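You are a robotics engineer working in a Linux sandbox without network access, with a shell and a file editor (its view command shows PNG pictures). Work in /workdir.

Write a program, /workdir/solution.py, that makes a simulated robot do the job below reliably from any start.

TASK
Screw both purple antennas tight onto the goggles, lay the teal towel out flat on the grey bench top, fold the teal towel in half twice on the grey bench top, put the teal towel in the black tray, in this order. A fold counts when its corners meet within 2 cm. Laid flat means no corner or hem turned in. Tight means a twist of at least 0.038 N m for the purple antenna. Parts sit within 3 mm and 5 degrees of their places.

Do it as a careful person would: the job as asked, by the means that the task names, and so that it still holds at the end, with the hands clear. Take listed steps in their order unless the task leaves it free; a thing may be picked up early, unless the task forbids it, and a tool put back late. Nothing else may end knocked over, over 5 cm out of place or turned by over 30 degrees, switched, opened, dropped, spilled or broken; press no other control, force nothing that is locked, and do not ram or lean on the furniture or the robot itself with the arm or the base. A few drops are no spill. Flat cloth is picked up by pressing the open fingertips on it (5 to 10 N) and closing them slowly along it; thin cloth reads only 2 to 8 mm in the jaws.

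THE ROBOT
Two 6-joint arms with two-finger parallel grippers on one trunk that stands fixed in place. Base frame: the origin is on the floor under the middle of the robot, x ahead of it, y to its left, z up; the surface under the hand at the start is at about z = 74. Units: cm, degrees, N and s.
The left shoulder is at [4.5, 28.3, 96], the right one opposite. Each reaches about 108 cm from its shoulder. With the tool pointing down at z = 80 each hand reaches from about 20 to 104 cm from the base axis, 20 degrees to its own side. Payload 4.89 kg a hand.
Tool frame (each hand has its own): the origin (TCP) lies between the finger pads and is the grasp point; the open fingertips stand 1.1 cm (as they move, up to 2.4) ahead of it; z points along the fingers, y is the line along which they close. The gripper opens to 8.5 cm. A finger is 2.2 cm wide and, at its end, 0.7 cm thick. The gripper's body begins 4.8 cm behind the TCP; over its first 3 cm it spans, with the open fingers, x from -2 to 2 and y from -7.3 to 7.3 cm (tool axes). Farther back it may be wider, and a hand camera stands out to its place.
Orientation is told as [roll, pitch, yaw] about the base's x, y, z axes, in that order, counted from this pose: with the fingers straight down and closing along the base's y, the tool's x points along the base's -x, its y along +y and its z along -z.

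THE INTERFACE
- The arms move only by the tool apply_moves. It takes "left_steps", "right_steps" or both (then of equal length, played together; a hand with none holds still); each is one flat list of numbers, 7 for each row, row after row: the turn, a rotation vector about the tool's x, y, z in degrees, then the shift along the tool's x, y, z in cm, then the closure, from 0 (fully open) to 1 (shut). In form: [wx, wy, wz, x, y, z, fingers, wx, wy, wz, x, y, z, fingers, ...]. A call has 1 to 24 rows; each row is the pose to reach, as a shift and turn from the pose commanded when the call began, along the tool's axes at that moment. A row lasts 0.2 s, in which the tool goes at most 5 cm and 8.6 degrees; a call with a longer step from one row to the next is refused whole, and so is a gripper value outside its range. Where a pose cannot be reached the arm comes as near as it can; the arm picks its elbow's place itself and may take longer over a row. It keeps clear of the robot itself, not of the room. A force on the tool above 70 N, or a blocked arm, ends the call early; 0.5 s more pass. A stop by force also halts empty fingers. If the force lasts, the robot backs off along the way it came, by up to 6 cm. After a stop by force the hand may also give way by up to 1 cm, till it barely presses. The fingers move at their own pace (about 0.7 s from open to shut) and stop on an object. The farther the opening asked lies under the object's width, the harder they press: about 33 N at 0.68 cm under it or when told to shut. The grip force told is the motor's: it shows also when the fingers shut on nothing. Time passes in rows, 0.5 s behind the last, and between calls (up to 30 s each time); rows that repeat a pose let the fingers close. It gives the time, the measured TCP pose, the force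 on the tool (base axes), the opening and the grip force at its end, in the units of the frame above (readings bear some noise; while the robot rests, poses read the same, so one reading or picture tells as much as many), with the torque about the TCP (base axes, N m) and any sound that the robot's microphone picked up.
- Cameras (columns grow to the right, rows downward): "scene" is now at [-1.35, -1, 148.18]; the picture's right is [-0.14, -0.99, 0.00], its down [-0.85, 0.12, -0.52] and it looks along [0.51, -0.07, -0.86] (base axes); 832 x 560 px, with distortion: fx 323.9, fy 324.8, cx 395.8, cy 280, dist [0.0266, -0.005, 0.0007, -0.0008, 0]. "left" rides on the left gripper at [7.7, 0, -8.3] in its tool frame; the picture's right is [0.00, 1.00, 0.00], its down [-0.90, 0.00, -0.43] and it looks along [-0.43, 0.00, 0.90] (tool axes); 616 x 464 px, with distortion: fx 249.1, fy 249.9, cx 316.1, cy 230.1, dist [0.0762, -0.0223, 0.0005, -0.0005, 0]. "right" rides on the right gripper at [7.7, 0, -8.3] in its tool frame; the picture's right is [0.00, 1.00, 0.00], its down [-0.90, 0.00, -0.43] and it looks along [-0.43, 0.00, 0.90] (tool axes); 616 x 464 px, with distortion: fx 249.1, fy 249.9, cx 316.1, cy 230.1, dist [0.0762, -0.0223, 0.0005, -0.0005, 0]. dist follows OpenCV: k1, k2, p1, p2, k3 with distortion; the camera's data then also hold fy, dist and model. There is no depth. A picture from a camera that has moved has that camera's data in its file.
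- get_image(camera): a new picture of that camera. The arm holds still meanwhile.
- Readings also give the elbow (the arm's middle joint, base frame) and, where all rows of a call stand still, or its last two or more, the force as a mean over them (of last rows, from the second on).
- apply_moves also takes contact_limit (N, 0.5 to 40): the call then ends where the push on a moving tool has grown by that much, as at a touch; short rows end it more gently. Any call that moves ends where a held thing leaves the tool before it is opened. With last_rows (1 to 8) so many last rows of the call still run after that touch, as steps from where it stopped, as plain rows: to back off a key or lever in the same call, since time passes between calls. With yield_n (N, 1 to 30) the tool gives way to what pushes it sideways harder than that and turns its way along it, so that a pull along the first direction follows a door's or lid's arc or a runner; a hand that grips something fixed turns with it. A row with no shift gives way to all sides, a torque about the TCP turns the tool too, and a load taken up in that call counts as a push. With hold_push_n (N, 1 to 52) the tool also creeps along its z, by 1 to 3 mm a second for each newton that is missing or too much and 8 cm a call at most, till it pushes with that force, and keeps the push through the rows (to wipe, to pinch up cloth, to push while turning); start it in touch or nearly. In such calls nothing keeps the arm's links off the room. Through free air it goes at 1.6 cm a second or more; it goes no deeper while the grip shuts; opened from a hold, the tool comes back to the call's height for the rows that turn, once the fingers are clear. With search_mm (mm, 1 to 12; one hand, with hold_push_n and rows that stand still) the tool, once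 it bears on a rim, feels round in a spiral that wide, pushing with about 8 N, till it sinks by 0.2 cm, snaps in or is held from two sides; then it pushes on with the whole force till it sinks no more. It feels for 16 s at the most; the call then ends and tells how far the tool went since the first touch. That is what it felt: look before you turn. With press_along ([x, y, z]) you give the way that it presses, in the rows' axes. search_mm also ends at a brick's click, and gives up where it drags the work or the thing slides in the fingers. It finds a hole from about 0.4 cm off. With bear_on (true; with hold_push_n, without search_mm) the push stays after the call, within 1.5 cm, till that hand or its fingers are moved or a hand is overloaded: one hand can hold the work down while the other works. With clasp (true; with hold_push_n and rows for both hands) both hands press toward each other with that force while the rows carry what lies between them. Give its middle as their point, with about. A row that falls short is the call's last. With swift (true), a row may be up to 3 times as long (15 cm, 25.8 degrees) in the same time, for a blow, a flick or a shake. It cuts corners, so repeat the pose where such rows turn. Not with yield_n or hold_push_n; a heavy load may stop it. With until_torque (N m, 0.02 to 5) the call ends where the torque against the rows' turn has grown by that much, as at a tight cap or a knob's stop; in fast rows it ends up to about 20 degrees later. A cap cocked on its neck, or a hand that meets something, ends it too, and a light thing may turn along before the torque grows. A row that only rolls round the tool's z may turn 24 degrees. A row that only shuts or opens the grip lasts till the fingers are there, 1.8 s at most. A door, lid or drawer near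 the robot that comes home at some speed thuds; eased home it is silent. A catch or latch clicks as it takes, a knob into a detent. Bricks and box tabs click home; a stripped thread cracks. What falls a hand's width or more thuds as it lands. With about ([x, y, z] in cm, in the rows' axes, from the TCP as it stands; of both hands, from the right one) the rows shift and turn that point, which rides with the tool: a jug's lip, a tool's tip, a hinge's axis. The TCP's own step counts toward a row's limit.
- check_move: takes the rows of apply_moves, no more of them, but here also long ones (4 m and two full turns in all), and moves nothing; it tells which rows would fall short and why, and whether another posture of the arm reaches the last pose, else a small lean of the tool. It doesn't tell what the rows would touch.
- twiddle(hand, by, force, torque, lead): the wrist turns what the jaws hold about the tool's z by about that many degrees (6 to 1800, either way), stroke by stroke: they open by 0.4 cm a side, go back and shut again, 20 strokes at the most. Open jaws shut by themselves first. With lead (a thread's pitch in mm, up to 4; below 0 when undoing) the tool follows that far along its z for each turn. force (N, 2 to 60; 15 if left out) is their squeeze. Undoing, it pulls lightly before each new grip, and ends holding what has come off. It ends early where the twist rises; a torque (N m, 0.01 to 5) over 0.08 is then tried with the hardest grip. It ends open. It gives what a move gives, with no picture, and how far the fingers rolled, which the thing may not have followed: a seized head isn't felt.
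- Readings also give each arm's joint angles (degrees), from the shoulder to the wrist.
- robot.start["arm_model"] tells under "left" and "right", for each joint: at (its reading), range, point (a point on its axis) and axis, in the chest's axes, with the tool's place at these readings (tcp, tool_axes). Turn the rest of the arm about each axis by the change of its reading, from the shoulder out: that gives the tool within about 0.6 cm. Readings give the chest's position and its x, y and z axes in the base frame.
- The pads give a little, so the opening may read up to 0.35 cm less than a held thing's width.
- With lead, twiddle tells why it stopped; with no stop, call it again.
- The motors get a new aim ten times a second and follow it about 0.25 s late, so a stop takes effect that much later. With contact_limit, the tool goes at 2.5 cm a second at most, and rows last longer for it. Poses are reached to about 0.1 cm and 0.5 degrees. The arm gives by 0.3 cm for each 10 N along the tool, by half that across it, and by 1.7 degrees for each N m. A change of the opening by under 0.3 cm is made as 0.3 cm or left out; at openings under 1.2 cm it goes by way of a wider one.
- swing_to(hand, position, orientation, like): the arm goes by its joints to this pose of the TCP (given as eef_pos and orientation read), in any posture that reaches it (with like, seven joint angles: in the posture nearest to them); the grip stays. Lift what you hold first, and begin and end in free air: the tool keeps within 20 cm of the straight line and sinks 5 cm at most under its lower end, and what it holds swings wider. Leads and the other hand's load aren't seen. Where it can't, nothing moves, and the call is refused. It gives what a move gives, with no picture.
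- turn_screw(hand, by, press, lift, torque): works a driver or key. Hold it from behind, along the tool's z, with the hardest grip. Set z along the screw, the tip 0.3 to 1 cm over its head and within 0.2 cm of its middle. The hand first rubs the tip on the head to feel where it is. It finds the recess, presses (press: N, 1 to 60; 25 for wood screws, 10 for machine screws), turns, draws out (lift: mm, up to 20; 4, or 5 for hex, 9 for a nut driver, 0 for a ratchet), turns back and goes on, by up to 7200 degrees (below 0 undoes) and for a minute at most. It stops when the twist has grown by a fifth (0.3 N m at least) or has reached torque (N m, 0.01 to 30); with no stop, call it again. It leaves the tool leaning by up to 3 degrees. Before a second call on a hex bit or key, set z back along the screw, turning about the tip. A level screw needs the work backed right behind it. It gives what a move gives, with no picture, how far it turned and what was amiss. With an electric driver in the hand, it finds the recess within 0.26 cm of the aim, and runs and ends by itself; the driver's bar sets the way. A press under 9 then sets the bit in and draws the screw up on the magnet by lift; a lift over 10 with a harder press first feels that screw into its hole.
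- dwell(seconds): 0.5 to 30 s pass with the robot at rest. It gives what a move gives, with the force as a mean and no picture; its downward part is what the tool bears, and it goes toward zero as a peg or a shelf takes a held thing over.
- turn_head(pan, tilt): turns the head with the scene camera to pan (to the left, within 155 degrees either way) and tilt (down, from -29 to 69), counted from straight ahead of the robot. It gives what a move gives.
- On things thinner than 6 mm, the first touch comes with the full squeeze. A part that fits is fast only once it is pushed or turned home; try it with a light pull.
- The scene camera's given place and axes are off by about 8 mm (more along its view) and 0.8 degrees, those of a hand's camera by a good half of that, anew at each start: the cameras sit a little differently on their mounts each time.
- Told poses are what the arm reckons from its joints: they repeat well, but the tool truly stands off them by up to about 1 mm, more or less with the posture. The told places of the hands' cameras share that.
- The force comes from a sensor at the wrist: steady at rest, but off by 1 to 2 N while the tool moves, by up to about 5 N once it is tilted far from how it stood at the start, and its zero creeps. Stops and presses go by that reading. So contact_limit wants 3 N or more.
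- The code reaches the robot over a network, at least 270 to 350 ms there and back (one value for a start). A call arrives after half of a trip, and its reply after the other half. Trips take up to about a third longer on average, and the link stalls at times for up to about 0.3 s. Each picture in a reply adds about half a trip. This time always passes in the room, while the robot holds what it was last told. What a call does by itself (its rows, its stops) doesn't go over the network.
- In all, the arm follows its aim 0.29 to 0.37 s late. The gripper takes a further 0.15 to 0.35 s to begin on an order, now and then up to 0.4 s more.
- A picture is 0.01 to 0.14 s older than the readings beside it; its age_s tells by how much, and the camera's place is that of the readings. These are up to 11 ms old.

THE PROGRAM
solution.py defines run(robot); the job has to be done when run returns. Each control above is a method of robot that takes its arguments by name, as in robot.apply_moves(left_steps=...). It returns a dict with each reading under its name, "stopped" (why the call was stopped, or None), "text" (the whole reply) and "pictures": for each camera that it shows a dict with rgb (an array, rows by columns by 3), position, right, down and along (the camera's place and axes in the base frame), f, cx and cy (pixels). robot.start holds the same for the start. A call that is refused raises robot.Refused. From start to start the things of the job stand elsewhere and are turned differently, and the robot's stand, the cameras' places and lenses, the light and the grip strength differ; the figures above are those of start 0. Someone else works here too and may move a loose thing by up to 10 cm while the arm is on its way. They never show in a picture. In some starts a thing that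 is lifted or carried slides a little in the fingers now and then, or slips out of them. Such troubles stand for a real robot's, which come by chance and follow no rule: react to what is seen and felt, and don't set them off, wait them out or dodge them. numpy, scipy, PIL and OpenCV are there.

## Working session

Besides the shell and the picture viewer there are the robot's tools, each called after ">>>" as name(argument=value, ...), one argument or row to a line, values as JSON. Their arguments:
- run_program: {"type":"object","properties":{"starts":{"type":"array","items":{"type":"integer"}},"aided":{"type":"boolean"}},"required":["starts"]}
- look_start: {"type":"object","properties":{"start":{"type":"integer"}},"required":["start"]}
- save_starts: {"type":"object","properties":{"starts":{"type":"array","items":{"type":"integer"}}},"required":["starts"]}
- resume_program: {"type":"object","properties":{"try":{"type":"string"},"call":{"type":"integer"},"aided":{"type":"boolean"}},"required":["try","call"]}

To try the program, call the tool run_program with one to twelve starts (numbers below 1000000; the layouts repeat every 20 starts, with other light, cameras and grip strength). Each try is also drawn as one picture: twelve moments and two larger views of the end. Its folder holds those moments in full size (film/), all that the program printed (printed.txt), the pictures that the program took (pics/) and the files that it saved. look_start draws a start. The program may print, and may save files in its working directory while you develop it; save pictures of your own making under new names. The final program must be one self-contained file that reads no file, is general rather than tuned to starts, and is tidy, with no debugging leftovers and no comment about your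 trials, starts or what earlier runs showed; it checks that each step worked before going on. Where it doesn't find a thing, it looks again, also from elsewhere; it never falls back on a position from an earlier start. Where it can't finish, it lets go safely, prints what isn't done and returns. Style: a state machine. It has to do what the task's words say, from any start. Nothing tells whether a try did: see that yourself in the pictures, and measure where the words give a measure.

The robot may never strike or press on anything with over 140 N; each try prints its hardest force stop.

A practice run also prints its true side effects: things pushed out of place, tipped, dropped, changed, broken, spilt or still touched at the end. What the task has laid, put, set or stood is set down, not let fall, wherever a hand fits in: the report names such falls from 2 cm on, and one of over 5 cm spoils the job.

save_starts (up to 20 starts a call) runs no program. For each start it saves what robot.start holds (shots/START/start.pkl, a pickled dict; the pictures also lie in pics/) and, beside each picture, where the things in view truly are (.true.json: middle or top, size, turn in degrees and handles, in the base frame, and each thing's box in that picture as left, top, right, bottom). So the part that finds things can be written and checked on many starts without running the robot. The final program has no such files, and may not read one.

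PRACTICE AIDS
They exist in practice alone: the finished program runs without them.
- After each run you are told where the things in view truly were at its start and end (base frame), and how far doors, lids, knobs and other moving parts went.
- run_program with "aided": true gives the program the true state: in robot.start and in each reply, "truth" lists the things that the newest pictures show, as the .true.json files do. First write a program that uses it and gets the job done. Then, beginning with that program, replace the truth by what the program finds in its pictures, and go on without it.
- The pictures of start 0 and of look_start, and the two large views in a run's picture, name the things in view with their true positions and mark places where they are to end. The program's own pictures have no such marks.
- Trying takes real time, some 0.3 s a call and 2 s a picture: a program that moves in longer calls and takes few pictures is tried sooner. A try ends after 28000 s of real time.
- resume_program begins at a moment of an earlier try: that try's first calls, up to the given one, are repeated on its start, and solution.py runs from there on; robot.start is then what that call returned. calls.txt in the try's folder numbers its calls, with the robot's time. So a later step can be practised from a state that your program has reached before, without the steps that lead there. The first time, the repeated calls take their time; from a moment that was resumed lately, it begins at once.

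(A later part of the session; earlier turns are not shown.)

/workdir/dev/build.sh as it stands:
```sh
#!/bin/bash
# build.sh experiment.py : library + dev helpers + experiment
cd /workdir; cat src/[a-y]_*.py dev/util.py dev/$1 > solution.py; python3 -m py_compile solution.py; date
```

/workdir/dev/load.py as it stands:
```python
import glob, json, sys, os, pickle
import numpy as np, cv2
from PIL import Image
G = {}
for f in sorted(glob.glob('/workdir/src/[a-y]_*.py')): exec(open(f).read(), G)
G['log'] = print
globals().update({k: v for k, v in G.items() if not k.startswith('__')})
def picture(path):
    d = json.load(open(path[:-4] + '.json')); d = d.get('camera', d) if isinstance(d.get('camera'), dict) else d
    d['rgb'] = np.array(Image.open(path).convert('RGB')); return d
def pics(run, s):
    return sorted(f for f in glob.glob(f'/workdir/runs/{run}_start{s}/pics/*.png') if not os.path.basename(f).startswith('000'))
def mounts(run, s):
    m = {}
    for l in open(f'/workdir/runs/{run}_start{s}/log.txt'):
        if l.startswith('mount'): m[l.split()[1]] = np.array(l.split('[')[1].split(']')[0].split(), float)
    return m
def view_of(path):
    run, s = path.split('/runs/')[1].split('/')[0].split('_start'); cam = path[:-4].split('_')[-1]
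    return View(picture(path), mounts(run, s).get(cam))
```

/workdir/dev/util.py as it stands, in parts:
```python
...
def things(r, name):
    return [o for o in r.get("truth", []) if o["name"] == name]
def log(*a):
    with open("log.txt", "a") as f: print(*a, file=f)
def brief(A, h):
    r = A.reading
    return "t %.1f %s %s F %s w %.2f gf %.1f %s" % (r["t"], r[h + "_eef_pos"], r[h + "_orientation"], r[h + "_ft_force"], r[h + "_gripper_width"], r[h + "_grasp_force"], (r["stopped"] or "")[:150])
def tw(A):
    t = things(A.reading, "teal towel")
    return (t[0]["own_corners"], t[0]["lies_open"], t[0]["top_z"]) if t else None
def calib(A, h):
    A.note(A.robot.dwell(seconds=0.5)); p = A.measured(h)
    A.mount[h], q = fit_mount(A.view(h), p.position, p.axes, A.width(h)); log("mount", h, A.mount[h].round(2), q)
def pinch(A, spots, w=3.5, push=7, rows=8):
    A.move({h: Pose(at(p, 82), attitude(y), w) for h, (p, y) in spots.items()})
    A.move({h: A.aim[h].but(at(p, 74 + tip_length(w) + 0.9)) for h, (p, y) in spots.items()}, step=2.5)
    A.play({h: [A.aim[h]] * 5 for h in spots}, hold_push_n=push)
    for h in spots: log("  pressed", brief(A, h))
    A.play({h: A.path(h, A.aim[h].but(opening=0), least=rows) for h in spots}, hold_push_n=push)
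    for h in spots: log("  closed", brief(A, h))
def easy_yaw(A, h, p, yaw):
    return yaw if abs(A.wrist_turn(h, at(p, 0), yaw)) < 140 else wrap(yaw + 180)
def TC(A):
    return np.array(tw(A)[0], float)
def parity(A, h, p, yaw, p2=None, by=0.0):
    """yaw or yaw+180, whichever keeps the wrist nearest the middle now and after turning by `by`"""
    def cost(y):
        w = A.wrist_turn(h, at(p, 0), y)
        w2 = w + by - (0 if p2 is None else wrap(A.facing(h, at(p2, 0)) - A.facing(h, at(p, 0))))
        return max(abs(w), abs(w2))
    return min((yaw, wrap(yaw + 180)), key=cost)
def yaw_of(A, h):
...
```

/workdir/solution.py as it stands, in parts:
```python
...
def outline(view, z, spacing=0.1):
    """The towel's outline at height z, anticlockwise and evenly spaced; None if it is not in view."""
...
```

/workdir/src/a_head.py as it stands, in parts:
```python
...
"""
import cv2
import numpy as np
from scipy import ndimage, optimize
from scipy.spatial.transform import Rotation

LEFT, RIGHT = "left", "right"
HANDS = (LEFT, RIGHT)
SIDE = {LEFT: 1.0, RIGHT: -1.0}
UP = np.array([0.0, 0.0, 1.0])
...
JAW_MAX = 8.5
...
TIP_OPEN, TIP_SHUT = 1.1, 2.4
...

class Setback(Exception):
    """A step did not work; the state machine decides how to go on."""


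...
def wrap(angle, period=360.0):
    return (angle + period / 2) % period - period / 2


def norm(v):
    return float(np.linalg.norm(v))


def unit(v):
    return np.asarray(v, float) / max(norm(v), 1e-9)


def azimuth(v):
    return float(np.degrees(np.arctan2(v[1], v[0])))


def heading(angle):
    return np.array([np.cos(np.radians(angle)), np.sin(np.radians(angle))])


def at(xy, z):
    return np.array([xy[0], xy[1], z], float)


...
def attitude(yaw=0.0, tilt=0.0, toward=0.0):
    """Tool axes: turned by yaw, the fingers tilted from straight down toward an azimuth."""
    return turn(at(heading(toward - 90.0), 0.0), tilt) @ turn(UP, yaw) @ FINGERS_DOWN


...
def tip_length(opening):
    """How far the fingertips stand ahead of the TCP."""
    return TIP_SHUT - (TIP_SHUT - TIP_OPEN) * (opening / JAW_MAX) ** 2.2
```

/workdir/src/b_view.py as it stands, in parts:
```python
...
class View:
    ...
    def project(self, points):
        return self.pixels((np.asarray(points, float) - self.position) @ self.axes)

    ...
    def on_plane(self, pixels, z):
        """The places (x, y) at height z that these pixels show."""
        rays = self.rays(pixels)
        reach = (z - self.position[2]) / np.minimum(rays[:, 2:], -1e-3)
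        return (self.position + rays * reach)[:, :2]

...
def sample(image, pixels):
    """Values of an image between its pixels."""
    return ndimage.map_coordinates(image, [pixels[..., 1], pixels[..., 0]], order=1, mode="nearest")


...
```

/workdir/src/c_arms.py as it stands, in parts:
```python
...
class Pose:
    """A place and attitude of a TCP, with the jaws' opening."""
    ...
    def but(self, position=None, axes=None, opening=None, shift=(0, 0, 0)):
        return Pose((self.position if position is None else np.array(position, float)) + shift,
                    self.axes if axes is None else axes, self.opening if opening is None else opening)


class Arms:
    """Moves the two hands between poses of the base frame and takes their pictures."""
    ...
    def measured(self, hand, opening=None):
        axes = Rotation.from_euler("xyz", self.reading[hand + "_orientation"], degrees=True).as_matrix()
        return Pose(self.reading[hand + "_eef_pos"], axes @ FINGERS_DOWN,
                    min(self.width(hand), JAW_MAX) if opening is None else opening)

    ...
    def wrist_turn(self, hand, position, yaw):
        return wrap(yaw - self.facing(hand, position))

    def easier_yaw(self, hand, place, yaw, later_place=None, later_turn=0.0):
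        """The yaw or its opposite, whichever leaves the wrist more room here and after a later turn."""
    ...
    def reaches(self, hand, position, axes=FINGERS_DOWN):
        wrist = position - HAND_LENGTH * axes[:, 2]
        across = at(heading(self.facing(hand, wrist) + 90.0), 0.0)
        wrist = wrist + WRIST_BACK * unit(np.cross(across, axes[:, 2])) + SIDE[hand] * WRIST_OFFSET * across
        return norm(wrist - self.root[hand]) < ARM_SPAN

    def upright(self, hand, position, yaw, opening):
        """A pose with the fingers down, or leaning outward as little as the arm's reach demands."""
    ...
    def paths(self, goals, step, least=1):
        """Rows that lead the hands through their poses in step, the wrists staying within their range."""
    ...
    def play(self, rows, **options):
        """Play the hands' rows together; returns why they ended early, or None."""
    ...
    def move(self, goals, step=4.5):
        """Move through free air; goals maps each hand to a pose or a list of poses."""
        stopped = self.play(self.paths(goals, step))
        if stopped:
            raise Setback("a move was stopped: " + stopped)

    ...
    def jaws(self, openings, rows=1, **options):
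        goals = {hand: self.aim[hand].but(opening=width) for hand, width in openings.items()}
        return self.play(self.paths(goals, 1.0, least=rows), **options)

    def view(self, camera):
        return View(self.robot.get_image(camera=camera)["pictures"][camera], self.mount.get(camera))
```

View /workdir/v/a.png

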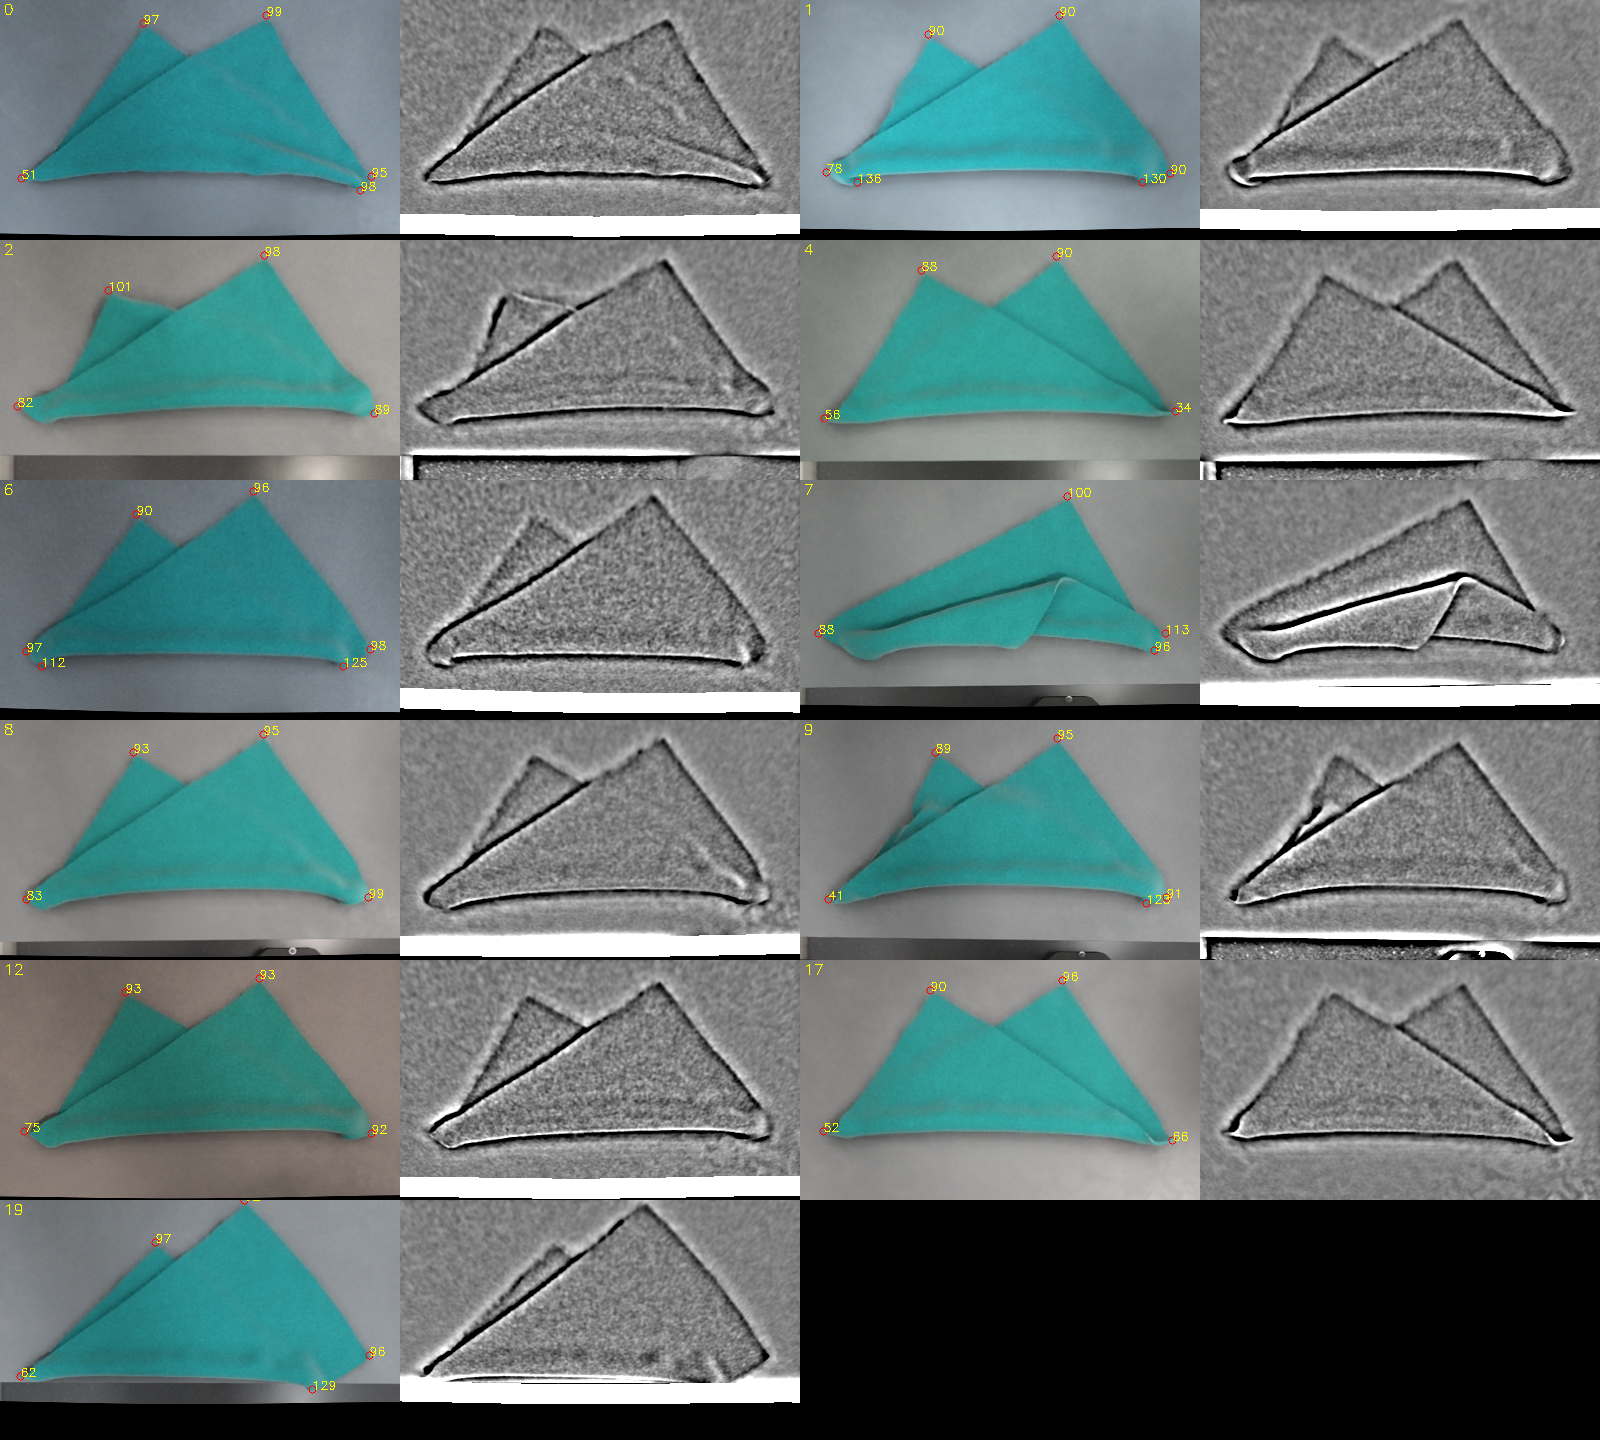

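```bash
cd /workdir && python3 - <<'EOF'
import glob,re,numpy as np
E=[]
for f in sorted(glob.glob('runs/008_start*/log.txt')):
    for l in open(f):
        if l.startswith('seen'):
            n=[float(x) for x in re.findall(r'-?\d+\.?\d*',l)]
            tip,q,ang,inw=np.array(n[:2]),np.array(n[2:5]),n[5],np.radians(n[6]); u=np.array([np.cos(inw),np.sin(inw)]); e=tip-q[:2]
            if q[2]<74.45: E.append((e@u,e@[-u[1],u[0]],e[0],e[1]))
E=np.array(E); print(len(E),np.median(E,axis=0),E.std(axis=0))
EOF
cat > src/d_cloth.py <<'EOF'


# ---------------------------------------------------------------- seeing the towel

class Corner:
    """A tip of the towel's outline, with the way into the cloth."""

    def __init__(self, tip, inward, angle=90.0):
        self.tip, self.inward, self.angle = np.array(tip, float), unit(inward), angle


class Towel:
    """What one picture shows of the towel as it lies at a height."""

    SPACING = 0.1

    def __init__(self, view, z):
        self.view, self.z = view, z
        paint = cv2.morphologyEx(view.paint("teal").astype(np.uint8), cv2.MORPH_CLOSE, np.ones((3, 3), np.uint8))
        paint = cv2.GaussianBlur(cv2.morphologyEx(paint, cv2.MORPH_OPEN, np.ones((3, 3), np.uint8)) * 255, (0, 0), 0.9)
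        fine = cv2.resize(paint, None, fx=3, fy=3, interpolation=cv2.INTER_LINEAR) > 175
        contours = cv2.findContours(fine.astype(np.uint8), cv2.RETR_EXTERNAL, cv2.CHAIN_APPROX_NONE)[0]
        contours = [c for c in contours if cv2.contourArea(c) > 2000]
        if not contours:
            raise Setback("the towel is not in view")
        pixels = (max(contours, key=cv2.contourArea)[:, 0] - 1.0) / 3
        self.whole = bool(np.all(pixels > 2) and np.all(pixels < np.array(paint.shape[::-1]) - 3))
        ring = view.on_plane(pixels, z)
        self.area = cv2.contourArea(ring.astype(np.float32), oriented=True)
        if self.area < 0:
            ring, self.area = ring[::-1], -self.area
        ring = ndimage.gaussian_filter1d(ring, 2.0, axis=0, mode="wrap")
        arc = np.concatenate([[0], np.cumsum(np.minimum(np.linalg.norm(np.diff(ring, axis=0), axis=1), 2.0))])
        even = np.arange(0, arc[-1], self.SPACING)
        self.ring = np.column_stack([np.interp(even, arc, ring[:, 0]), np.interp(even, arc, ring[:, 1])])
        self.middle = (self.ring.min(axis=0) + self.ring.max(axis=0)) / 2

    def distance(self, points):
        """How far points lie from the outline."""
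        return spatial.cKDTree(self.ring).query(points)[0]

    def corners(self, chord=4.0):
        """The outline's outward corners."""
        count = int(chord / self.SPACING)
        ahead, behind = np.roll(self.ring, -count, axis=0) - self.ring, np.roll(self.ring, count, axis=0) - self.ring
        first = np.degrees(np.arctan2(ahead[:, 1], ahead[:, 0]))
        angle = (np.degrees(np.arctan2(behind[:, 1], behind[:, 0])) - first) % 360
        sharpest = angle == ndimage.minimum_filter1d(angle, 2 * count + 1, mode="wrap")
        return [Corner(self.ring[k], heading(first[k] + angle[k] / 2), angle[k])
                for k in np.flatnonzero(sharpest & (angle < 135))]

    def corner_near(self, expected, within=3.0):
        """The tip that points the same way as an expected corner and lies near it."""
        offsets = self.ring - expected.tip
        near = offsets[np.linalg.norm(offsets, axis=1) < within + 3.0]
        if len(near) > 20:
            across = heading(azimuth(expected.inward) + 90)
            depth = near @ expected.inward
            cap = near[depth < depth.min() + 1.2] @ across
            tip = expected.tip + depth.min() * expected.inward + (cap.min() + cap.max()) / 2 * across
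            if norm(tip - expected.tip) < within and np.ptp(cap) < 7.0:
                return Corner(tip, expected.inward)
        raise Setback("a corner of the towel is not where it was")

    def frame(self):
        """The corners, anticlockwise, of the four straight sides that fit the outline best."""
        box = cv2.boxPoints(cv2.minAreaRect(self.ring.astype(np.float32))).astype(float)
        if cv2.contourArea(box.astype(np.float32), oriented=True) < 0:
            box = box[::-1]
        lines = []
        for start, end in zip(box, np.roll(box, -1, axis=0)):
            along, inward = unit(end - start), heading(azimuth(end - start) + 90)
            run, depth = (self.ring - start) @ along / norm(end - start), (self.ring - start) @ inward
            side = (run > 0.15) & (run < 0.85) & (depth < 4.0)
            slope, gap = np.polyfit(run[side], depth[side], 1) if side.sum() > 20 else (0.0, 0.0)
            lines.append((start + gap * inward, end - start + slope * inward))
        return np.array([p + u * np.linalg.solve(np.column_stack([u, -v]), q - p)[0]
                         for (p, u), (q, v) in zip(lines[-1:] + lines[:-1], lines)])

    def misfit(self, frame):
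        """How far the outline strays from a frame at the worst, corners included."""
        border = frame.astype(np.float32)
        stray = max(abs(cv2.pointPolygonTest(border, tuple(map(float, p)), True)) for p in self.ring[::5])
        return max(stray, self.distance(frame).max() - 0.3)

    def hem_shows(self, start, end):
        """The share of a line along which a hem shows, as the outline or as a shadow on cloth below."""
        line = start + np.linspace(0.1, 0.9, 40)[:, None] * (end - start)
        strip = line[:, None] + np.linspace(-1.8, 1.8, 19)[:, None] * heading(azimuth(end - start) + 90)
        brightness = np.log(self.view.light)
        shadow = ndimage.gaussian_filter(brightness, 4.0) - brightness
        shade = sample(shadow, self.view.project(np.dstack([strip, np.full(strip.shape[:2], self.z)])))
        return float(np.mean((shade.max(axis=1) > 0.03) | (self.distance(line) < 1.3)))

    def long_hems(self):
        """Pairs of corners that a long hem joins, the cloth to the left of the way from first to second."""
        corners, hems = self.corners(), []
        for first, second in itertools.permutations(corners, 2):
            way = azimuth(second.tip - first.tip)
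            leans = wrap(azimuth(first.inward) - way), wrap(way + 180 - azimuth(second.inward))
            fits = abs(norm(second.tip - first.tip) - TOWEL_LONG) < 3.5 and all(-5 < lean < 75 for lean in leans)
            if fits and any(c.angle > 75 and abs(lean - c.angle / 2) < 14 for c, lean in zip((first, second), leans)):
                hems.append((self.hem_shows(first.tip, second.tip), first, second))
        return sorted(hems, key=lambda hem: -hem[0])


def sides_of(frame):
    return np.linalg.norm(np.roll(frame, -1, axis=0) - frame, axis=1)


def corner_of(frame, k):
    return Corner(frame[k % 4], unit(frame[(k + 1) % 4] - frame[k % 4]) + unit(frame[(k - 1) % 4] - frame[k % 4]))
EOF
python3 - <<'EOF'
p='/workdir/src/a_head.py'; s=open(p).read()
s=s.replace("import cv2\nimport numpy as np\nfrom scipy import ndimage, optimize\n","import itertools\n\nimport cv2\nimport numpy as np\nfrom scipy import ndimage, optimize, spatial\n")
s=s.replace('''

class Setback''','''
# The things of the job.
TOWEL_LONG, TOWEL_SHORT = 43.8, 29.4


class Setback''',1)
open(p,'w').write(s)
EOF
cat > dev/t2.py <<'EOF'
exec(open('/workdir/dev/load.py').read())
np.set_printoptions(precision=1,suppress=True)
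for s in (0,1,2,4,6,7,8,9,12,17,19):
    t=Towel(view_of(pics('009',s)[3]),74.3)
    print(s,t.whole,[('%.2f'%h[0],h[1].tip,h[2].tip) for h in t.long_hems()])
for s in (0,1,6,7,12,17):
    for i,tag in ((5,'FLAT'),(10,'FOLD1')):
        t=Towel(view_of(pics('009',s)[i]),74.3); f=t.frame()
        tr=[l for l in open(f'/workdir/runs/009_start{s}/log.txt') if l.startswith(tag)][0]
        print(s,tag,'area %.0f'%t.area,sides_of(f),'misfit %.1f'%t.misfit(f),f.round(1).tolist(),[('%.2f'%h[0]) for h in t.long_hems()]); print('     ',tr.strip())
EOF
python3 dev/t2.py
```

```text
38 [ 0.15385584 -0.15635883  0.135       0.165     ] [0.07209932 0.12311244 0.11712862 0.0699906 ]
0 True [('0.53', array([60.5, 25.3]), array([36.5, 61.4])), ('0.35', array([36. , 10.3]), array([59.3, 43.5]))]
1 True [('1.00', array([59.8, 11. ]), array([36.6, 45.6])), ('0.23', array([36.6, -5.5]), array([56.7, 30.5]))]
2 True [('1.00', array([64.4, 31.2]), array([42. , 67.6]))]
4 True [('1.00', array([42.4, -0.6]), array([62.9, 37. ])), ('0.42', array([65. , 17.1]), array([41.5, 51.4]))]
6 True [('0.93', array([60.6, 26.6]), array([35.9, 60. ]))]
7 True [('1.00', array([58.1, 19.2]), array([38. , 56.1]))]
8 True [('1.00', array([60.2, 26.1]), array([35.7, 61.3]))]
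9 True [('1.00', array([59.7, 26.5]), array([36.1, 60.7]))]
12 True [('1.00', array([59.9, 31. ]), array([37.2, 65.7])), ('0.38', array([37.2, 14.5]), array([57.8, 50.8]))]
17 True [('1.00', array([38.2,  4.6]), array([60.2, 40.3])), ('0.42', array([61.5, 20.7]), array([39.3, 56.2]))]
19 True [('1.00', array([66.7, 31.9]), array([40.9, 65.6]))]
0 FLAT area 1112 [27.8 39.4 25.4 44.1] misfit 4.0 [[38.4, 10.5], [66.3, 11.4], [67.3, 50.9], [42.1, 54.5]] ['0.55', '0.38']
      FLAT ([[41.7, 10.8, 74.3], [67.2, 11.0, 74.3], [68.6, 52.7, 76.4], [45.1, 54.0, 74.3]], 0.87, 76.4)
0 FOLD1 area 521 [12.8 42.6 11.5 44.5] misfit 1.5 [[38.6, 10.7], [51.4, 10.9], [53.4, 53.4], [42.0, 55.1]] ['1.00', '1.00']
      FOLD1 ([[42.2, 11.1, 74.3], [42.7, 11.4, 76.0], [46.3, 53.3, 79.3], [44.5, 54.0, 74.3]], 0.41, 79.3)
1 FLAT area 1207 [28.3 40.5 29.3 43.6] misfit 1.7 [[38.3, -3.2], [66.6, -2.3], [69.7, 38.1], [40.5, 40.3]] ['1.00', '0.70']
      FLAT ([[67.9, -3.9, 75.6], [39.7, -3.2, 75.0], [42.3, 40.4, 74.3], [71.1, 37.5, 74.3]], 0.95, 76.4)
1 FOLD1 area 692 [16.1 44.1 15.6 41.6] misfit 1.7 [[34.7, -1.2], [50.6, -3.7], [54.1, 40.3], [38.4, 40.2]] ['1.00', '1.00']
      FOLD1 ([[33.1, -0.8, 74.3], [40.0, -2.6, 74.4], [43.3, 40.4, 74.3], [38.0, 40.5, 74.6]], 0.54, 76.1)
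6 FLAT area 1278 [29.5 43.  29.8 43.3] misfit 0.8 [[38.1, 11.1], [67.6, 11.3], [68.9, 54.3], [39.1, 54.5]] ['1.00', '1.00']
      FLAT ([[67.6, 11.1, 74.3], [39.3, 11.2, 74.3], [39.9, 54.6, 74.3], [68.6, 53.7, 76.0]], 1.0, 76.0)
6 FOLD1 area 678 [43.2 14.9 45.1 15.5] misfit 1.5 [[36.2, 54.4], [39.9, 11.4], [54.8, 10.7], [51.6, 55.7]] ['1.00', '1.00']
      FOLD1 ([[38.9, 11.6, 75.3], [40.2, 11.6, 74.3], [39.4, 53.6, 74.3], [34.8, 53.4, 74.3]], 0.52, 76.3)
7 FLAT area 1291 [29.5 43.3 29.9 43.7] misfit 0.8 [[36.9, 7.7], [66.3, 6.9], [69.3, 50.1], [39.4, 51.4]] ['1.00', '1.00']
      FLAT ([[66.1, 7.6, 74.3], [36.9, 8.1, 75.1], [39.9, 51.5, 74.3], [68.7, 49.3, 75.2]], 1.0, 75.4)
7 FOLD1 area 692 [15.4 44.9 15.7 43.6] misfit 1.3 [[36.4, 8.1], [51.7, 7.0], [53.3, 51.8], [37.5, 51.7]] ['1.00', '1.00']
      FOLD1 ([[35.0, 9.2, 74.3], [38.3, 8.6, 74.3], [40.0, 50.9, 74.3], [36.3, 50.7, 75.0]], 0.54, 75.8)
12 FLAT area 1263 [29.9 42.3 28.9 43.8] misfit 1.3 [[37.2, 16.8], [67.1, 16.5], [68.2, 58.9], [39.3, 60.5]] ['1.00', '1.00']
      FLAT ([[67.2, 16.8, 74.3], [37.8, 17.0, 74.9], [39.9, 60.7, 74.3], [67.8, 58.2, 74.3]], 0.99, 76.0)
12 FOLD1 area 693 [16.9 44.9 14.8 41.7] misfit 1.6 [[33.7, 19.2], [50.3, 15.9], [52.1, 60.8], [37.3, 60.8]] ['1.00', '0.97']
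      FOLD1 ([[32.3, 20.0, 74.6], [38.4, 17.6, 74.4], [40.2, 60.3, 74.3], [35.5, 61.1, 74.4]], 0.55, 76.1)
17 FLAT area 686 [30.2 41.   6.5 49.2] misfit 3.3 [[35.9, 6.2], [66.1, 6.8], [68.5, 47.7], [62.0, 47.9]] ['1.00']
      FLAT ([[66.8, 6.2, 74.3], [38.0, 6.1, 75.1], [61.0, 22.5, 74.3], [66.6, 48.4, 75.4]], 0.54, 77.7)
17 FOLD1 area 419 [17.6 30.2 16.8 27.8] misfit 8.1 [[28.7, 16.5], [40.1, 3.1], [65.4, 19.6], [52.7, 30.6]] []
      FOLD1 ([[35.1, 6.1, 74.3], [37.9, 6.7, 74.4], [48.7, 17.0, 74.3], [60.5, 19.9, 80.7]], 0.33, 80.8)
```

```bash
cd /workdir && python3 - <<'EOF'
p='/workdir/src/d_cloth.py'; s=open(p).read()
a=s.index("    def hem_shows"); b=s.index("    def long_hems")
s=s[:a]+'''    def shade(self, places):
        """How much darker the cloth is at these places than around them."""
        brightness = np.log(self.view.light)
        points = np.concatenate([places, np.full(places.shape[:-1] + (1,), self.z)], axis=-1)
        return sample(ndimage.gaussian_filter(brightness, 4.0) - brightness, self.view.project(points))

    def hem_shows(self, start, end):
        """The share of a line along which a hem shows, as the outline or as a shadow on cloth below."""
        line = start + np.linspace(0.1, 0.9, 40)[:, None] * (end - start)
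        strip = line[:, None] + np.linspace(-2.8, 2.8, 29)[:, None] * heading(azimuth(end - start) + 90)
        inside = self.distance(strip) > 0.8
        return float(np.mean(((self.shade(strip) * inside).max(axis=1) > 0.03) | (self.distance(line) < 1.6)))

    def creased(self, frame, margin=2.2):
        """The area within a frame, away from its sides, that the shadows of hems and creases cover."""
        first, second = frame[1] - frame[0], frame[3] - frame[0]
        a, b = np.meshgrid(*(np.arange(margin, norm(side) - margin, 0.25) / norm(side) for side in (first, second)))
        places = frame[0] + a[..., None] * first + b[..., None] * second
        places += (a * b)[..., None] * (frame[2] - frame[1] - second)
        return float(np.sum(self.shade(places) > 0.04)) * 0.25 ** 2

'''+s[b:]
open(p,'w').write(s)
EOF
cat > src/g_towel.py <<'EOF'


# ---------------------------------------------------------------- handling the towel

class TowelWork:
    """Pinches, hangs, lays, folds and stows the towel in the free lane of the bench."""

    def __init__(self, arms, site):
        self.arms, self.site = arms, site
        self.span, self.yaws = 0.0, {}

    def height(self, clearance):
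        """The TCP's height at which shut fingertips stand this far over the bench."""
        return self.site.z + TIP_SHUT + clearance

    def park(self, hand):
        return {hand: Pose(at(self.site.parking[hand], self.site.z + 30), attitude(), JAW_MAX)}

    def look(self, place, height=38.0):
        """See the whole towel from above."""
        for _ in range(3):
            above = self.arms.upright(LEFT, at(place - (3.0, 0.0), self.site.z + height), 0.0, JAW_MAX)
            self.arms.move({LEFT: above, **self.park(RIGHT)})
            towel = Towel(self.arms.view(LEFT), self.site.z + CLOTH)
            if towel.whole and norm(towel.middle - place) < 12.0:
                break
            place = towel.middle
        log("LOOK", towel.middle.round(1), tw(self.arms))  # dev
        return towel

    def holds(self, hand):
        return self.arms.aim[hand].opening < 0.1 < self.arms.width(hand)

    def confirm(self, hands):
        if not all(self.holds(hand) for hand in hands):
            raise Setback("the towel is not in the fingers")

    def pinch(self, corners, yaws, bite, layers=1):
        """Look at each corner from close by, press the open fingers down beside it and shut them."""
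        arms, opening = self.arms, min(2 * bite + 3.6, JAW_MAX)

        def poses(z):
            return {hand: Pose(at(corner.tip + bite * corner.inward, z), attitude(yaws[hand]), opening)
                    for hand, corner in corners.items()}

        arms.move({hand: arms.upright(hand, pose.position, yaws[hand], opening)
                   for hand, pose in poses(self.site.z + 13).items()})
        corners = {hand: Towel(arms.view(hand), self.site.z + layers * CLOTH).corner_near(corner)
                   for hand, corner in corners.items()}
        floor = self.site.z + tip_length(opening)
        arms.move({hand: [high, low] for (hand, high), low
                   in zip(poses(floor + 5).items(), poses(floor + 0.6 + layers * CLOTH).values())}, step=3.0)
        arms.play({hand: [arms.aim[hand]] * (4 + layers) for hand in corners}, hold_push_n=7)
        stopped = arms.jaws(dict.fromkeys(corners, 0.0), rows=8, hold_push_n=7)
        for _ in range(3):
            if stopped:
                stopped = arms.jaws(dict.fromkeys(corners, 0.0), hold_push_n=7)
        arms.move({hand: arms.aim[hand].but(shift=2.5 * UP) for hand in corners})
        log("PINCH", [(h, c.tip.round(1), arms.width(h)) for h, c in corners.items()], "t", arms.reading["t"], tw(arms))  # dev
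        self.confirm(corners)
        return corners

    def release(self, hands):
        self.arms.jaws(dict.fromkeys(hands, 4.5), rows=3)
        self.arms.move({hand: self.arms.aim[hand].but(shift=12 * UP) for hand in hands})

    def link_hands(self, span):
        """From now on both hands keep this span and turn with the line between them."""
        line = self.line()[1]
        self.span, self.yaws = span, {hand: self.arms.yaw(hand) - line for hand in HANDS}

    def line(self):
        """The middle between the hands, the azimuth from the right to the left one, and their span."""
        left, right = (self.arms.aim[hand].position for hand in HANDS)
        return (left + right) / 2, azimuth(left - right), norm((left - right)[:2])

    def carry(self, stations, step=3.5):
        """Lead the linked hands through stations: their middle (x, y), their clearance, their line's azimuth."""
        middle, line, _ = self.line()
        last, goals = np.append(middle, line), {hand: [] for hand in HANDS}
        for place, clearance, line in stations:
            station = np.array([*place, self.height(clearance), last[3] + wrap(line - last[3])])
            for q in np.linspace(last, station, 2 + int(abs(station[3] - last[3]) / 15))[1:]:
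                for hand in HANDS:
                    position = q[:3] + at(SIDE[hand] * self.span / 2 * heading(q[3]), 0.0)
                    goals[hand].append(self.arms.upright(hand, position, q[3] + self.yaws[hand], 0.0))
            last = station
        self.arms.move(goals, step)
        self.confirm(HANDS)

    def take_edge(self, corners, bite, layers, later_middle):
        """Pinch two corners that will hang side by side, the right hand's on the right."""
        turning = wrap(90.0 - azimuth(corners[LEFT].tip - corners[RIGHT].tip))
        half = norm(corners[LEFT].tip - corners[RIGHT].tip) / 2
        yaws = {}
        for hand, corner in corners.items():
            later = later_middle + (0.0, SIDE[hand] * half)
            yaws[hand] = azimuth(corner.inward)
            if abs(self.arms.wrist_turn(hand, later, yaws[hand] + turning)) > 110:
                yaws[hand] = self.arms.easier_yaw(hand, corner.tip, yaws[hand], later, turning)
        self.pinch(corners, yaws, bite, layers)
        self.link_hands(self.line()[2])

    # Spreading.

    def free_corner(self, towel):
        """The most corner-like tip of a heap that the left hand can take without touching anything else."""
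        def merit(corner):
            return min(self.site.clearance(corner.tip), 12.0) - abs(corner.angle - 85.0) / 15.0

        corners = [corner for corner in towel.corners()
                   if self.arms.reaches(LEFT, at(corner.tip, self.height(3.0))) and self.site.clearance(corner.tip) > 5.0]
        if not corners:
            raise Setback("no corner of the towel can be reached")
        return max(corners, key=merit)

    def draw_out(self, corner):
        """Hang the towel from a corner and lay it along the lane; the far end is a corner. Returns that end."""
        arms, site = self.arms, self.site
        start = np.array([site.near + 9.0, site.right - 3.0])
        turning = wrap(-90.0 - azimuth(corner.inward))
        yaw = arms.easier_yaw(LEFT, corner.tip, azimuth(corner.inward), start + (0.0, 30.0), turning)
        corner = self.pinch({LEFT: corner}, {LEFT: yaw}, bite=1.5, layers=2)[LEFT]
        yaw_laid = yaw + turning
        arms.move({LEFT: [arms.upright(LEFT, at(corner.tip + (0.0, 4.0), self.height(24.0)), yaw, 0.0),
                          arms.upright(LEFT, at(start, self.height(55.0)), yaw_laid, 0.0)]})
        self.confirm([LEFT])
        arms.move({LEFT: [arms.upright(LEFT, at(start + (0.0, run), self.height(clearance)), yaw_laid, 0.0)
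                          for run, clearance in ((12.0, 47.0), (52.0, 8.0), (59.0, 2.0))]}, step=4.0)
        self.confirm([LEFT])
        arms.move({RIGHT: arms.upright(RIGHT, at(start + (0.0, 9.0), site.z + 24.0), 90.0, JAW_MAX)})
        towel, held = Towel(arms.view(RIGHT), site.z + CLOTH), arms.aim[LEFT].position[:2]
        tail = max(towel.corners(), key=lambda c: norm(c.tip - held), default=None)
        if tail is None:
            raise Setback("the towel's far end is not in view")
        log("TAIL", tail.tip.round(1), "%.0f %.0f len %.1f" % (tail.angle, azimuth(tail.inward), norm(tail.tip - held)), tw(arms))  # dev
        return tail, norm(tail.tip - held)

    def lay_diagonal(self, tail):
        """With one corner in the left hand, take the opposite one and lay the towel out between them."""
        arms, site = self.arms, self.site
        self.pinch({RIGHT: tail}, {RIGHT: azimuth(tail.inward)}, bite=1.2)
        self.link_hands(min(self.line()[2] + 0.5, np.hypot(TOWEL_LONG, TOWEL_SHORT) - 2.0))
        end = np.array([site.near + 1.0, site.right])
        line = next((line for line in range(90, 55, -5)
                     if arms.reaches(RIGHT, at(end + (TOWEL_SHORT + 1) * heading(line - 56), self.height(2.0)))), 60)
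        middle, back = end + self.span / 2 * heading(line), heading(line - 90)
        self.carry([(middle + 16 * back, 27.0, line), (middle + 32 * back, 25.0, line)], step=4.5)
        self.carry([(middle + run * back, clearance, line) for run, clearance in ((25, 19), (6, 4), (0, 0.7))])
        self.release(HANDS)

    def lay_flat(self, first, second):
        """Hang the towel from the corners of a long hem and draw it onto the bench."""
        site = self.site
        outward = first.tip[1] < second.tip[1]
        corners = {RIGHT: first, LEFT: second} if outward else {LEFT: first, RIGHT: second}
        way = np.array([1.0 if outward else -1.0, 0.0])
        end = np.array([site.near, site.right]) + (TOWEL_SHORT if outward else 1.0, TOWEL_LONG / 2)
        start = end - (TOWEL_SHORT + 9) * way
        self.take_edge(corners, 1.0 if min(first.angle, second.angle) > 80 else 1.4, 1, start)
        middle, line, _ = self.line()
        self.carry([(middle[:2], 12.0, line), (start + 8 * way, TOWEL_SHORT + 6, 90), (start, TOWEL_SHORT + 2, 90)], step=4.5)
        self.carry([(start + 12 * way, TOWEL_SHORT - 4, 90), (end - 5 * way, 4.0, 90), (end, 0.5, 90)], step=3.0)
        self.release(HANDS)

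    # Folding and stowing.

    def fold(self, frame, length, layers):
        """Lift the right-hand side of this length, lay half of the towel down and the other half back on it."""
        arms, site = self.arms, self.site
        sides = [k for k in range(4) if abs(sides_of(frame)[k - 1] - length) < 3.5]
        k = min(sides, key=lambda k: frame[k, 1] + frame[(k + 1) % 4, 1])
        width = sides_of(frame)[k]
        start = np.array([site.near - 4.0, site.right + width / 2])
        ahead, bite = np.array([1.0, 0.0]), 0.9 * layers
        self.take_edge({LEFT: corner_of(frame, k), RIGHT: corner_of(frame, k + 1)}, bite, layers, start)
        middle, line, _ = self.line()
        self.carry([(middle[:2] + 3 * heading(line - 90), 14.0, line), (start + 6 * ahead, length + 4, 90),
                    (start, length + 2, 90)], step=4.5)
        self.carry([(start + 12 * ahead, length - 4, 90), (start + (length / 2 + 10) * ahead, length / 2 - 2, 90),
                    (start + 13 * ahead, 6.5, 90)], step=3.0)
        goals, tips = {}, {}
        for hand in HANDS:
            expected = Corner(start + (7.0, SIDE[hand] * width / 2), (1.0, -SIDE[hand]))
            tips[hand] = Towel(arms.view(hand), site.z + layers * CLOTH).corner_near(expected, within=5.5).tip
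            goal = tips[hand] + bite * expected.inward
            goals[hand] = [arms.aim[hand].but(at(goal + back * ahead, self.height(clearance + layers * CLOTH)))
                           for back, clearance in ((1.5, 1.8), (0.0, 0.5))]
        log("UNDER", tips, tw(arms))  # dev
        arms.move(goals, step=1.5)
        log("PLACED", [arms.measured(h).position for h in HANDS], tw(arms))  # dev
        self.confirm(HANDS)
        self.release(HANDS)
        return tips[LEFT]

    def stow(self, frame, open_corner):
        """Carry the folded towel by the corner where its four corners meet and draw it into the tray."""
        arms, site = self.arms, self.site
        k = int(np.argmin(np.linalg.norm(frame - open_corner, axis=1)))
        corner, diagonal = corner_of(frame, k), frame[(k + 2) % 4] - frame[k]
        long_side = max((frame[(k + 1) % 4] - frame[k], frame[k - 1] - frame[k]), key=norm)
        if VAR % 3:  # dev
            corner = Corner(frame[k] + (diagonal - long_side) / 2, long_side); diagonal = long_side  # dev
        turning = wrap(site.tray_heading - azimuth(long_side))
        trail = heading(azimuth(diagonal) + turning)
        bite, length = 2.2, norm(diagonal)
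        end = site.tray - (length / 2 - bite) * trail
        yaw = arms.easier_yaw(RIGHT, corner.tip, azimuth(corner.inward), end, turning)
        if VAR % 3:  # dev
            bite = 0.8; end = site.tray - (length / 2 - bite) * trail  # dev
            yaw = arms.easier_yaw(RIGHT, corner.tip, azimuth(corner.inward) + (90 if VAR % 3 == 1 else 0), end, turning)  # dev
            arms.move(self.park(LEFT)); pinch(arms, {RIGHT: (corner.tip + bite * corner.inward, yaw)}, 6.5)  # dev
        else:  # dev
            arms.move(self.park(LEFT))
            self.pinch({RIGHT: corner}, {RIGHT: yaw}, bite, layers=4)
        here, start = arms.aim[RIGHT].position[:2], end + (length + 1) * trail

        def pose(place, clearance, angle):
            return arms.upright(RIGHT, at(place, self.height(clearance)), angle, 0.0)

        arms.move({RIGHT: [pose(here + 0.4 * diagonal, 0.6 * length, yaw), pose(here + 0.6 * diagonal, length + 12, yaw),
                           pose(start, length + 12, yaw + turning), pose(start, length, yaw + turning)]}, step=3.5)
        self.confirm([RIGHT])
        arms.view("scene")  # dev
        arms.move({RIGHT: [pose(start - 6 * trail, length - 5, yaw + turning), pose(end + 3 * trail, 3.5, yaw + turning),
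                           pose(end, 1.4, yaw + turning)]}, step=2.5)
        log("STOWED", brief(arms, RIGHT), tw(arms))  # dev
        self.release([RIGHT])
EOF
python3 - <<'EOF'
p='/workdir/src/a_head.py'; s=open(p).read()
s=s.replace("TOWEL_LONG, TOWEL_SHORT = 43.8, 29.4\n","TOWEL_LONG, TOWEL_SHORT, CLOTH = 43.8, 29.4, 0.3\n")
open(p,'w').write(s)
p='/workdir/dev/util.py'; s=open(p).read()
s=s[:s.index("def pinch")]+'''def pinch(A, spots, w=3.5, push=7, rows=8):
    A.move({h: Pose(at(p, 84), attitude(y), w) for h, (p, y) in spots.items()})
    A.move({h: A.aim[h].but(at(p, 74 + tip_length(w) + 1.8)) for h, (p, y) in spots.items()}, step=2.5)
    A.play({h: [A.aim[h]] * 7 for h in spots}, hold_push_n=push)
    if A.jaws(dict.fromkeys(spots, 0), rows, hold_push_n=push): A.jaws(dict.fromkeys(spots, 0), hold_push_n=push)
    for h in spots: log("  closed", brief(A, h))
class TrueSite:
    def __init__(self, s0):
        b = things(s0, "grey bench top")[0]["top"]; self.z = 74.0; pts = []
        for o in things(s0, "video goggles") + things(s0, "antenna holder"):
            u = heading(o["yaw"]); v = heading(o["yaw"] + 90)
            pts += [np.array(o["centre"][:2]) + o["size"][0] / 2 * np.cos(a) * u + o["size"][1] / 2 * np.sin(a) * v for a in np.linspace(0, 6.28, 40)]
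        self.obstacles = np.array(pts); self.near = max(b[0] - 34.2 + 3.5, 34.0); self.right = self.obstacles[:, 1].max() + 10
        self.tray = np.array([b[0] - 16, b[1] - 67.8]); self.tray_heading = 0.0
        self.parking = {LEFT: (42, 50), RIGHT: (45, min(-28, self.right - 35))}
    def clearance(self, p):
        return np.linalg.norm(self.obstacles - p, axis=1).min()
'''
open(p,'w').write(s)
EOF
cat > dev/e9.py <<'EOF'
def run(robot):
    global VAR
    A = Arms(robot); s0 = robot.start
    gg = things(s0, "video goggles")[0]["centre"]; VAR = int(abs(gg[0] * 10 + gg[1] * 10)) % 12
    site = TrueSite(s0); W = TowelWork(A, site); log("variant", VAR, site.near, site.right)
    calib(A, LEFT); calib(A, RIGHT)
    place = np.array(things(s0, "teal towel")[0]["centre"][:2]); stage = 0; lays = 0; fails = 0
    for it in range(12):
        try:
            t = W.look(place); f = t.frame(); sd = np.sort(sides_of(f)); place = np.array([site.near + 15, site.right + 22])
            log("STATE", stage, "t %.0f" % A.reading["t"], "sides", sides_of(f).round(1), "misfit %.1f creased %.1f area %.0f" % (t.misfit(f), t.creased(f), t.area), [round(h[0], 2) for h in t.long_hems()])
            if stage == 1: oc = W.fold(f, TOWEL_SHORT, 2); stage = 2; continue
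            if stage == 2:
                W.stow(f, oc); A.move({RIGHT: A.upright(RIGHT, at(site.tray, 100), 0, 8.5)}); A.view(RIGHT); log("END", tw(A)); print("done", VAR); return
            flat = sd[0] > 28.3 and sd[2] > 42.3 and t.misfit(f) < 1.3 and t.creased(f) < 2
            if flat or (lays >= 2 and t.area > 1200): W.fold(f, TOWEL_LONG, 1); stage = 1; continue
            hems = [h for h in t.long_hems() if h[0] > 0.6]
            if hems:
                best = max(hems, key=lambda h: h[0] - 0.01 * (abs(h[1].angle - 90) + abs(h[2].angle - 90)))
                W.lay_flat(best[1], best[2]); lays += 1; continue
            c = W.free_corner(t)
            for k in range(3):
                c, n = W.draw_out(c)
                if n > 48: break
                W.release([LEFT]); A.move(W.park(RIGHT))
            W.lay_diagonal(c)
        except Setback as e:
            log("SETBACK", e, brief(A, LEFT), brief(A, RIGHT)); A.view("scene"); fails += 1
            if fails > 1 or stage: print("setback", stage, e); return
            hs = [h for h in HANDS if W.holds(h)]
            if hs: A.play(A.paths({h: A.upright(h, at(A.aim[h].position, 78), A.yaw(h), 0) for h in hs}, 4))
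            A.jaws(dict.fromkeys(HANDS, 5)); A.play(A.paths({h: A.aim[h].but(at(A.aim[h].position, 95)) for h in HANDS}, 4))
EOF
dev/build.sh e9.py; python3 dev/t2.py | head -11 | cut -c1-150
```

```text
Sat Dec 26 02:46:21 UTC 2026
0 True [('0.90', array([60.5, 25.3]), array([36.5, 61.4])), ('0.50', array([36. , 10.3]), array([59.3, 43.5]))]
1 True [('1.00', array([59.8, 11. ]), array([36.6, 45.6])), ('0.23', array([36.6, -5.5]), array([56.7, 30.5]))]
2 True [('1.00', array([64.4, 31.2]), array([42. , 67.6]))]
4 True [('1.00', array([42.4, -0.6]), array([62.9, 37. ])), ('0.38', array([65. , 17.1]), array([41.5, 51.4]))]
6 True [('0.90', array([60.6, 26.6]), array([35.9, 60. ]))]
7 True [('1.00', array([58.1, 19.2]), array([38. , 56.1]))]
8 True [('0.95', array([60.2, 26.1]), array([35.7, 61.3]))]
9 True [('1.00', array([59.7, 26.5]), array([36.1, 60.7]))]
12 True [('1.00', array([59.9, 31. ]), array([37.2, 65.7])), ('0.45', array([37.2, 14.5]), array([57.8, 50.8]))]
17 True [('1.00', array([38.2,  4.6]), array([60.2, 40.3])), ('0.35', array([61.5, 20.7]), array([39.3, 56.2]))]
19 True [('1.00', array([66.7, 31.9]), array([40.9, 65.6]))]
```

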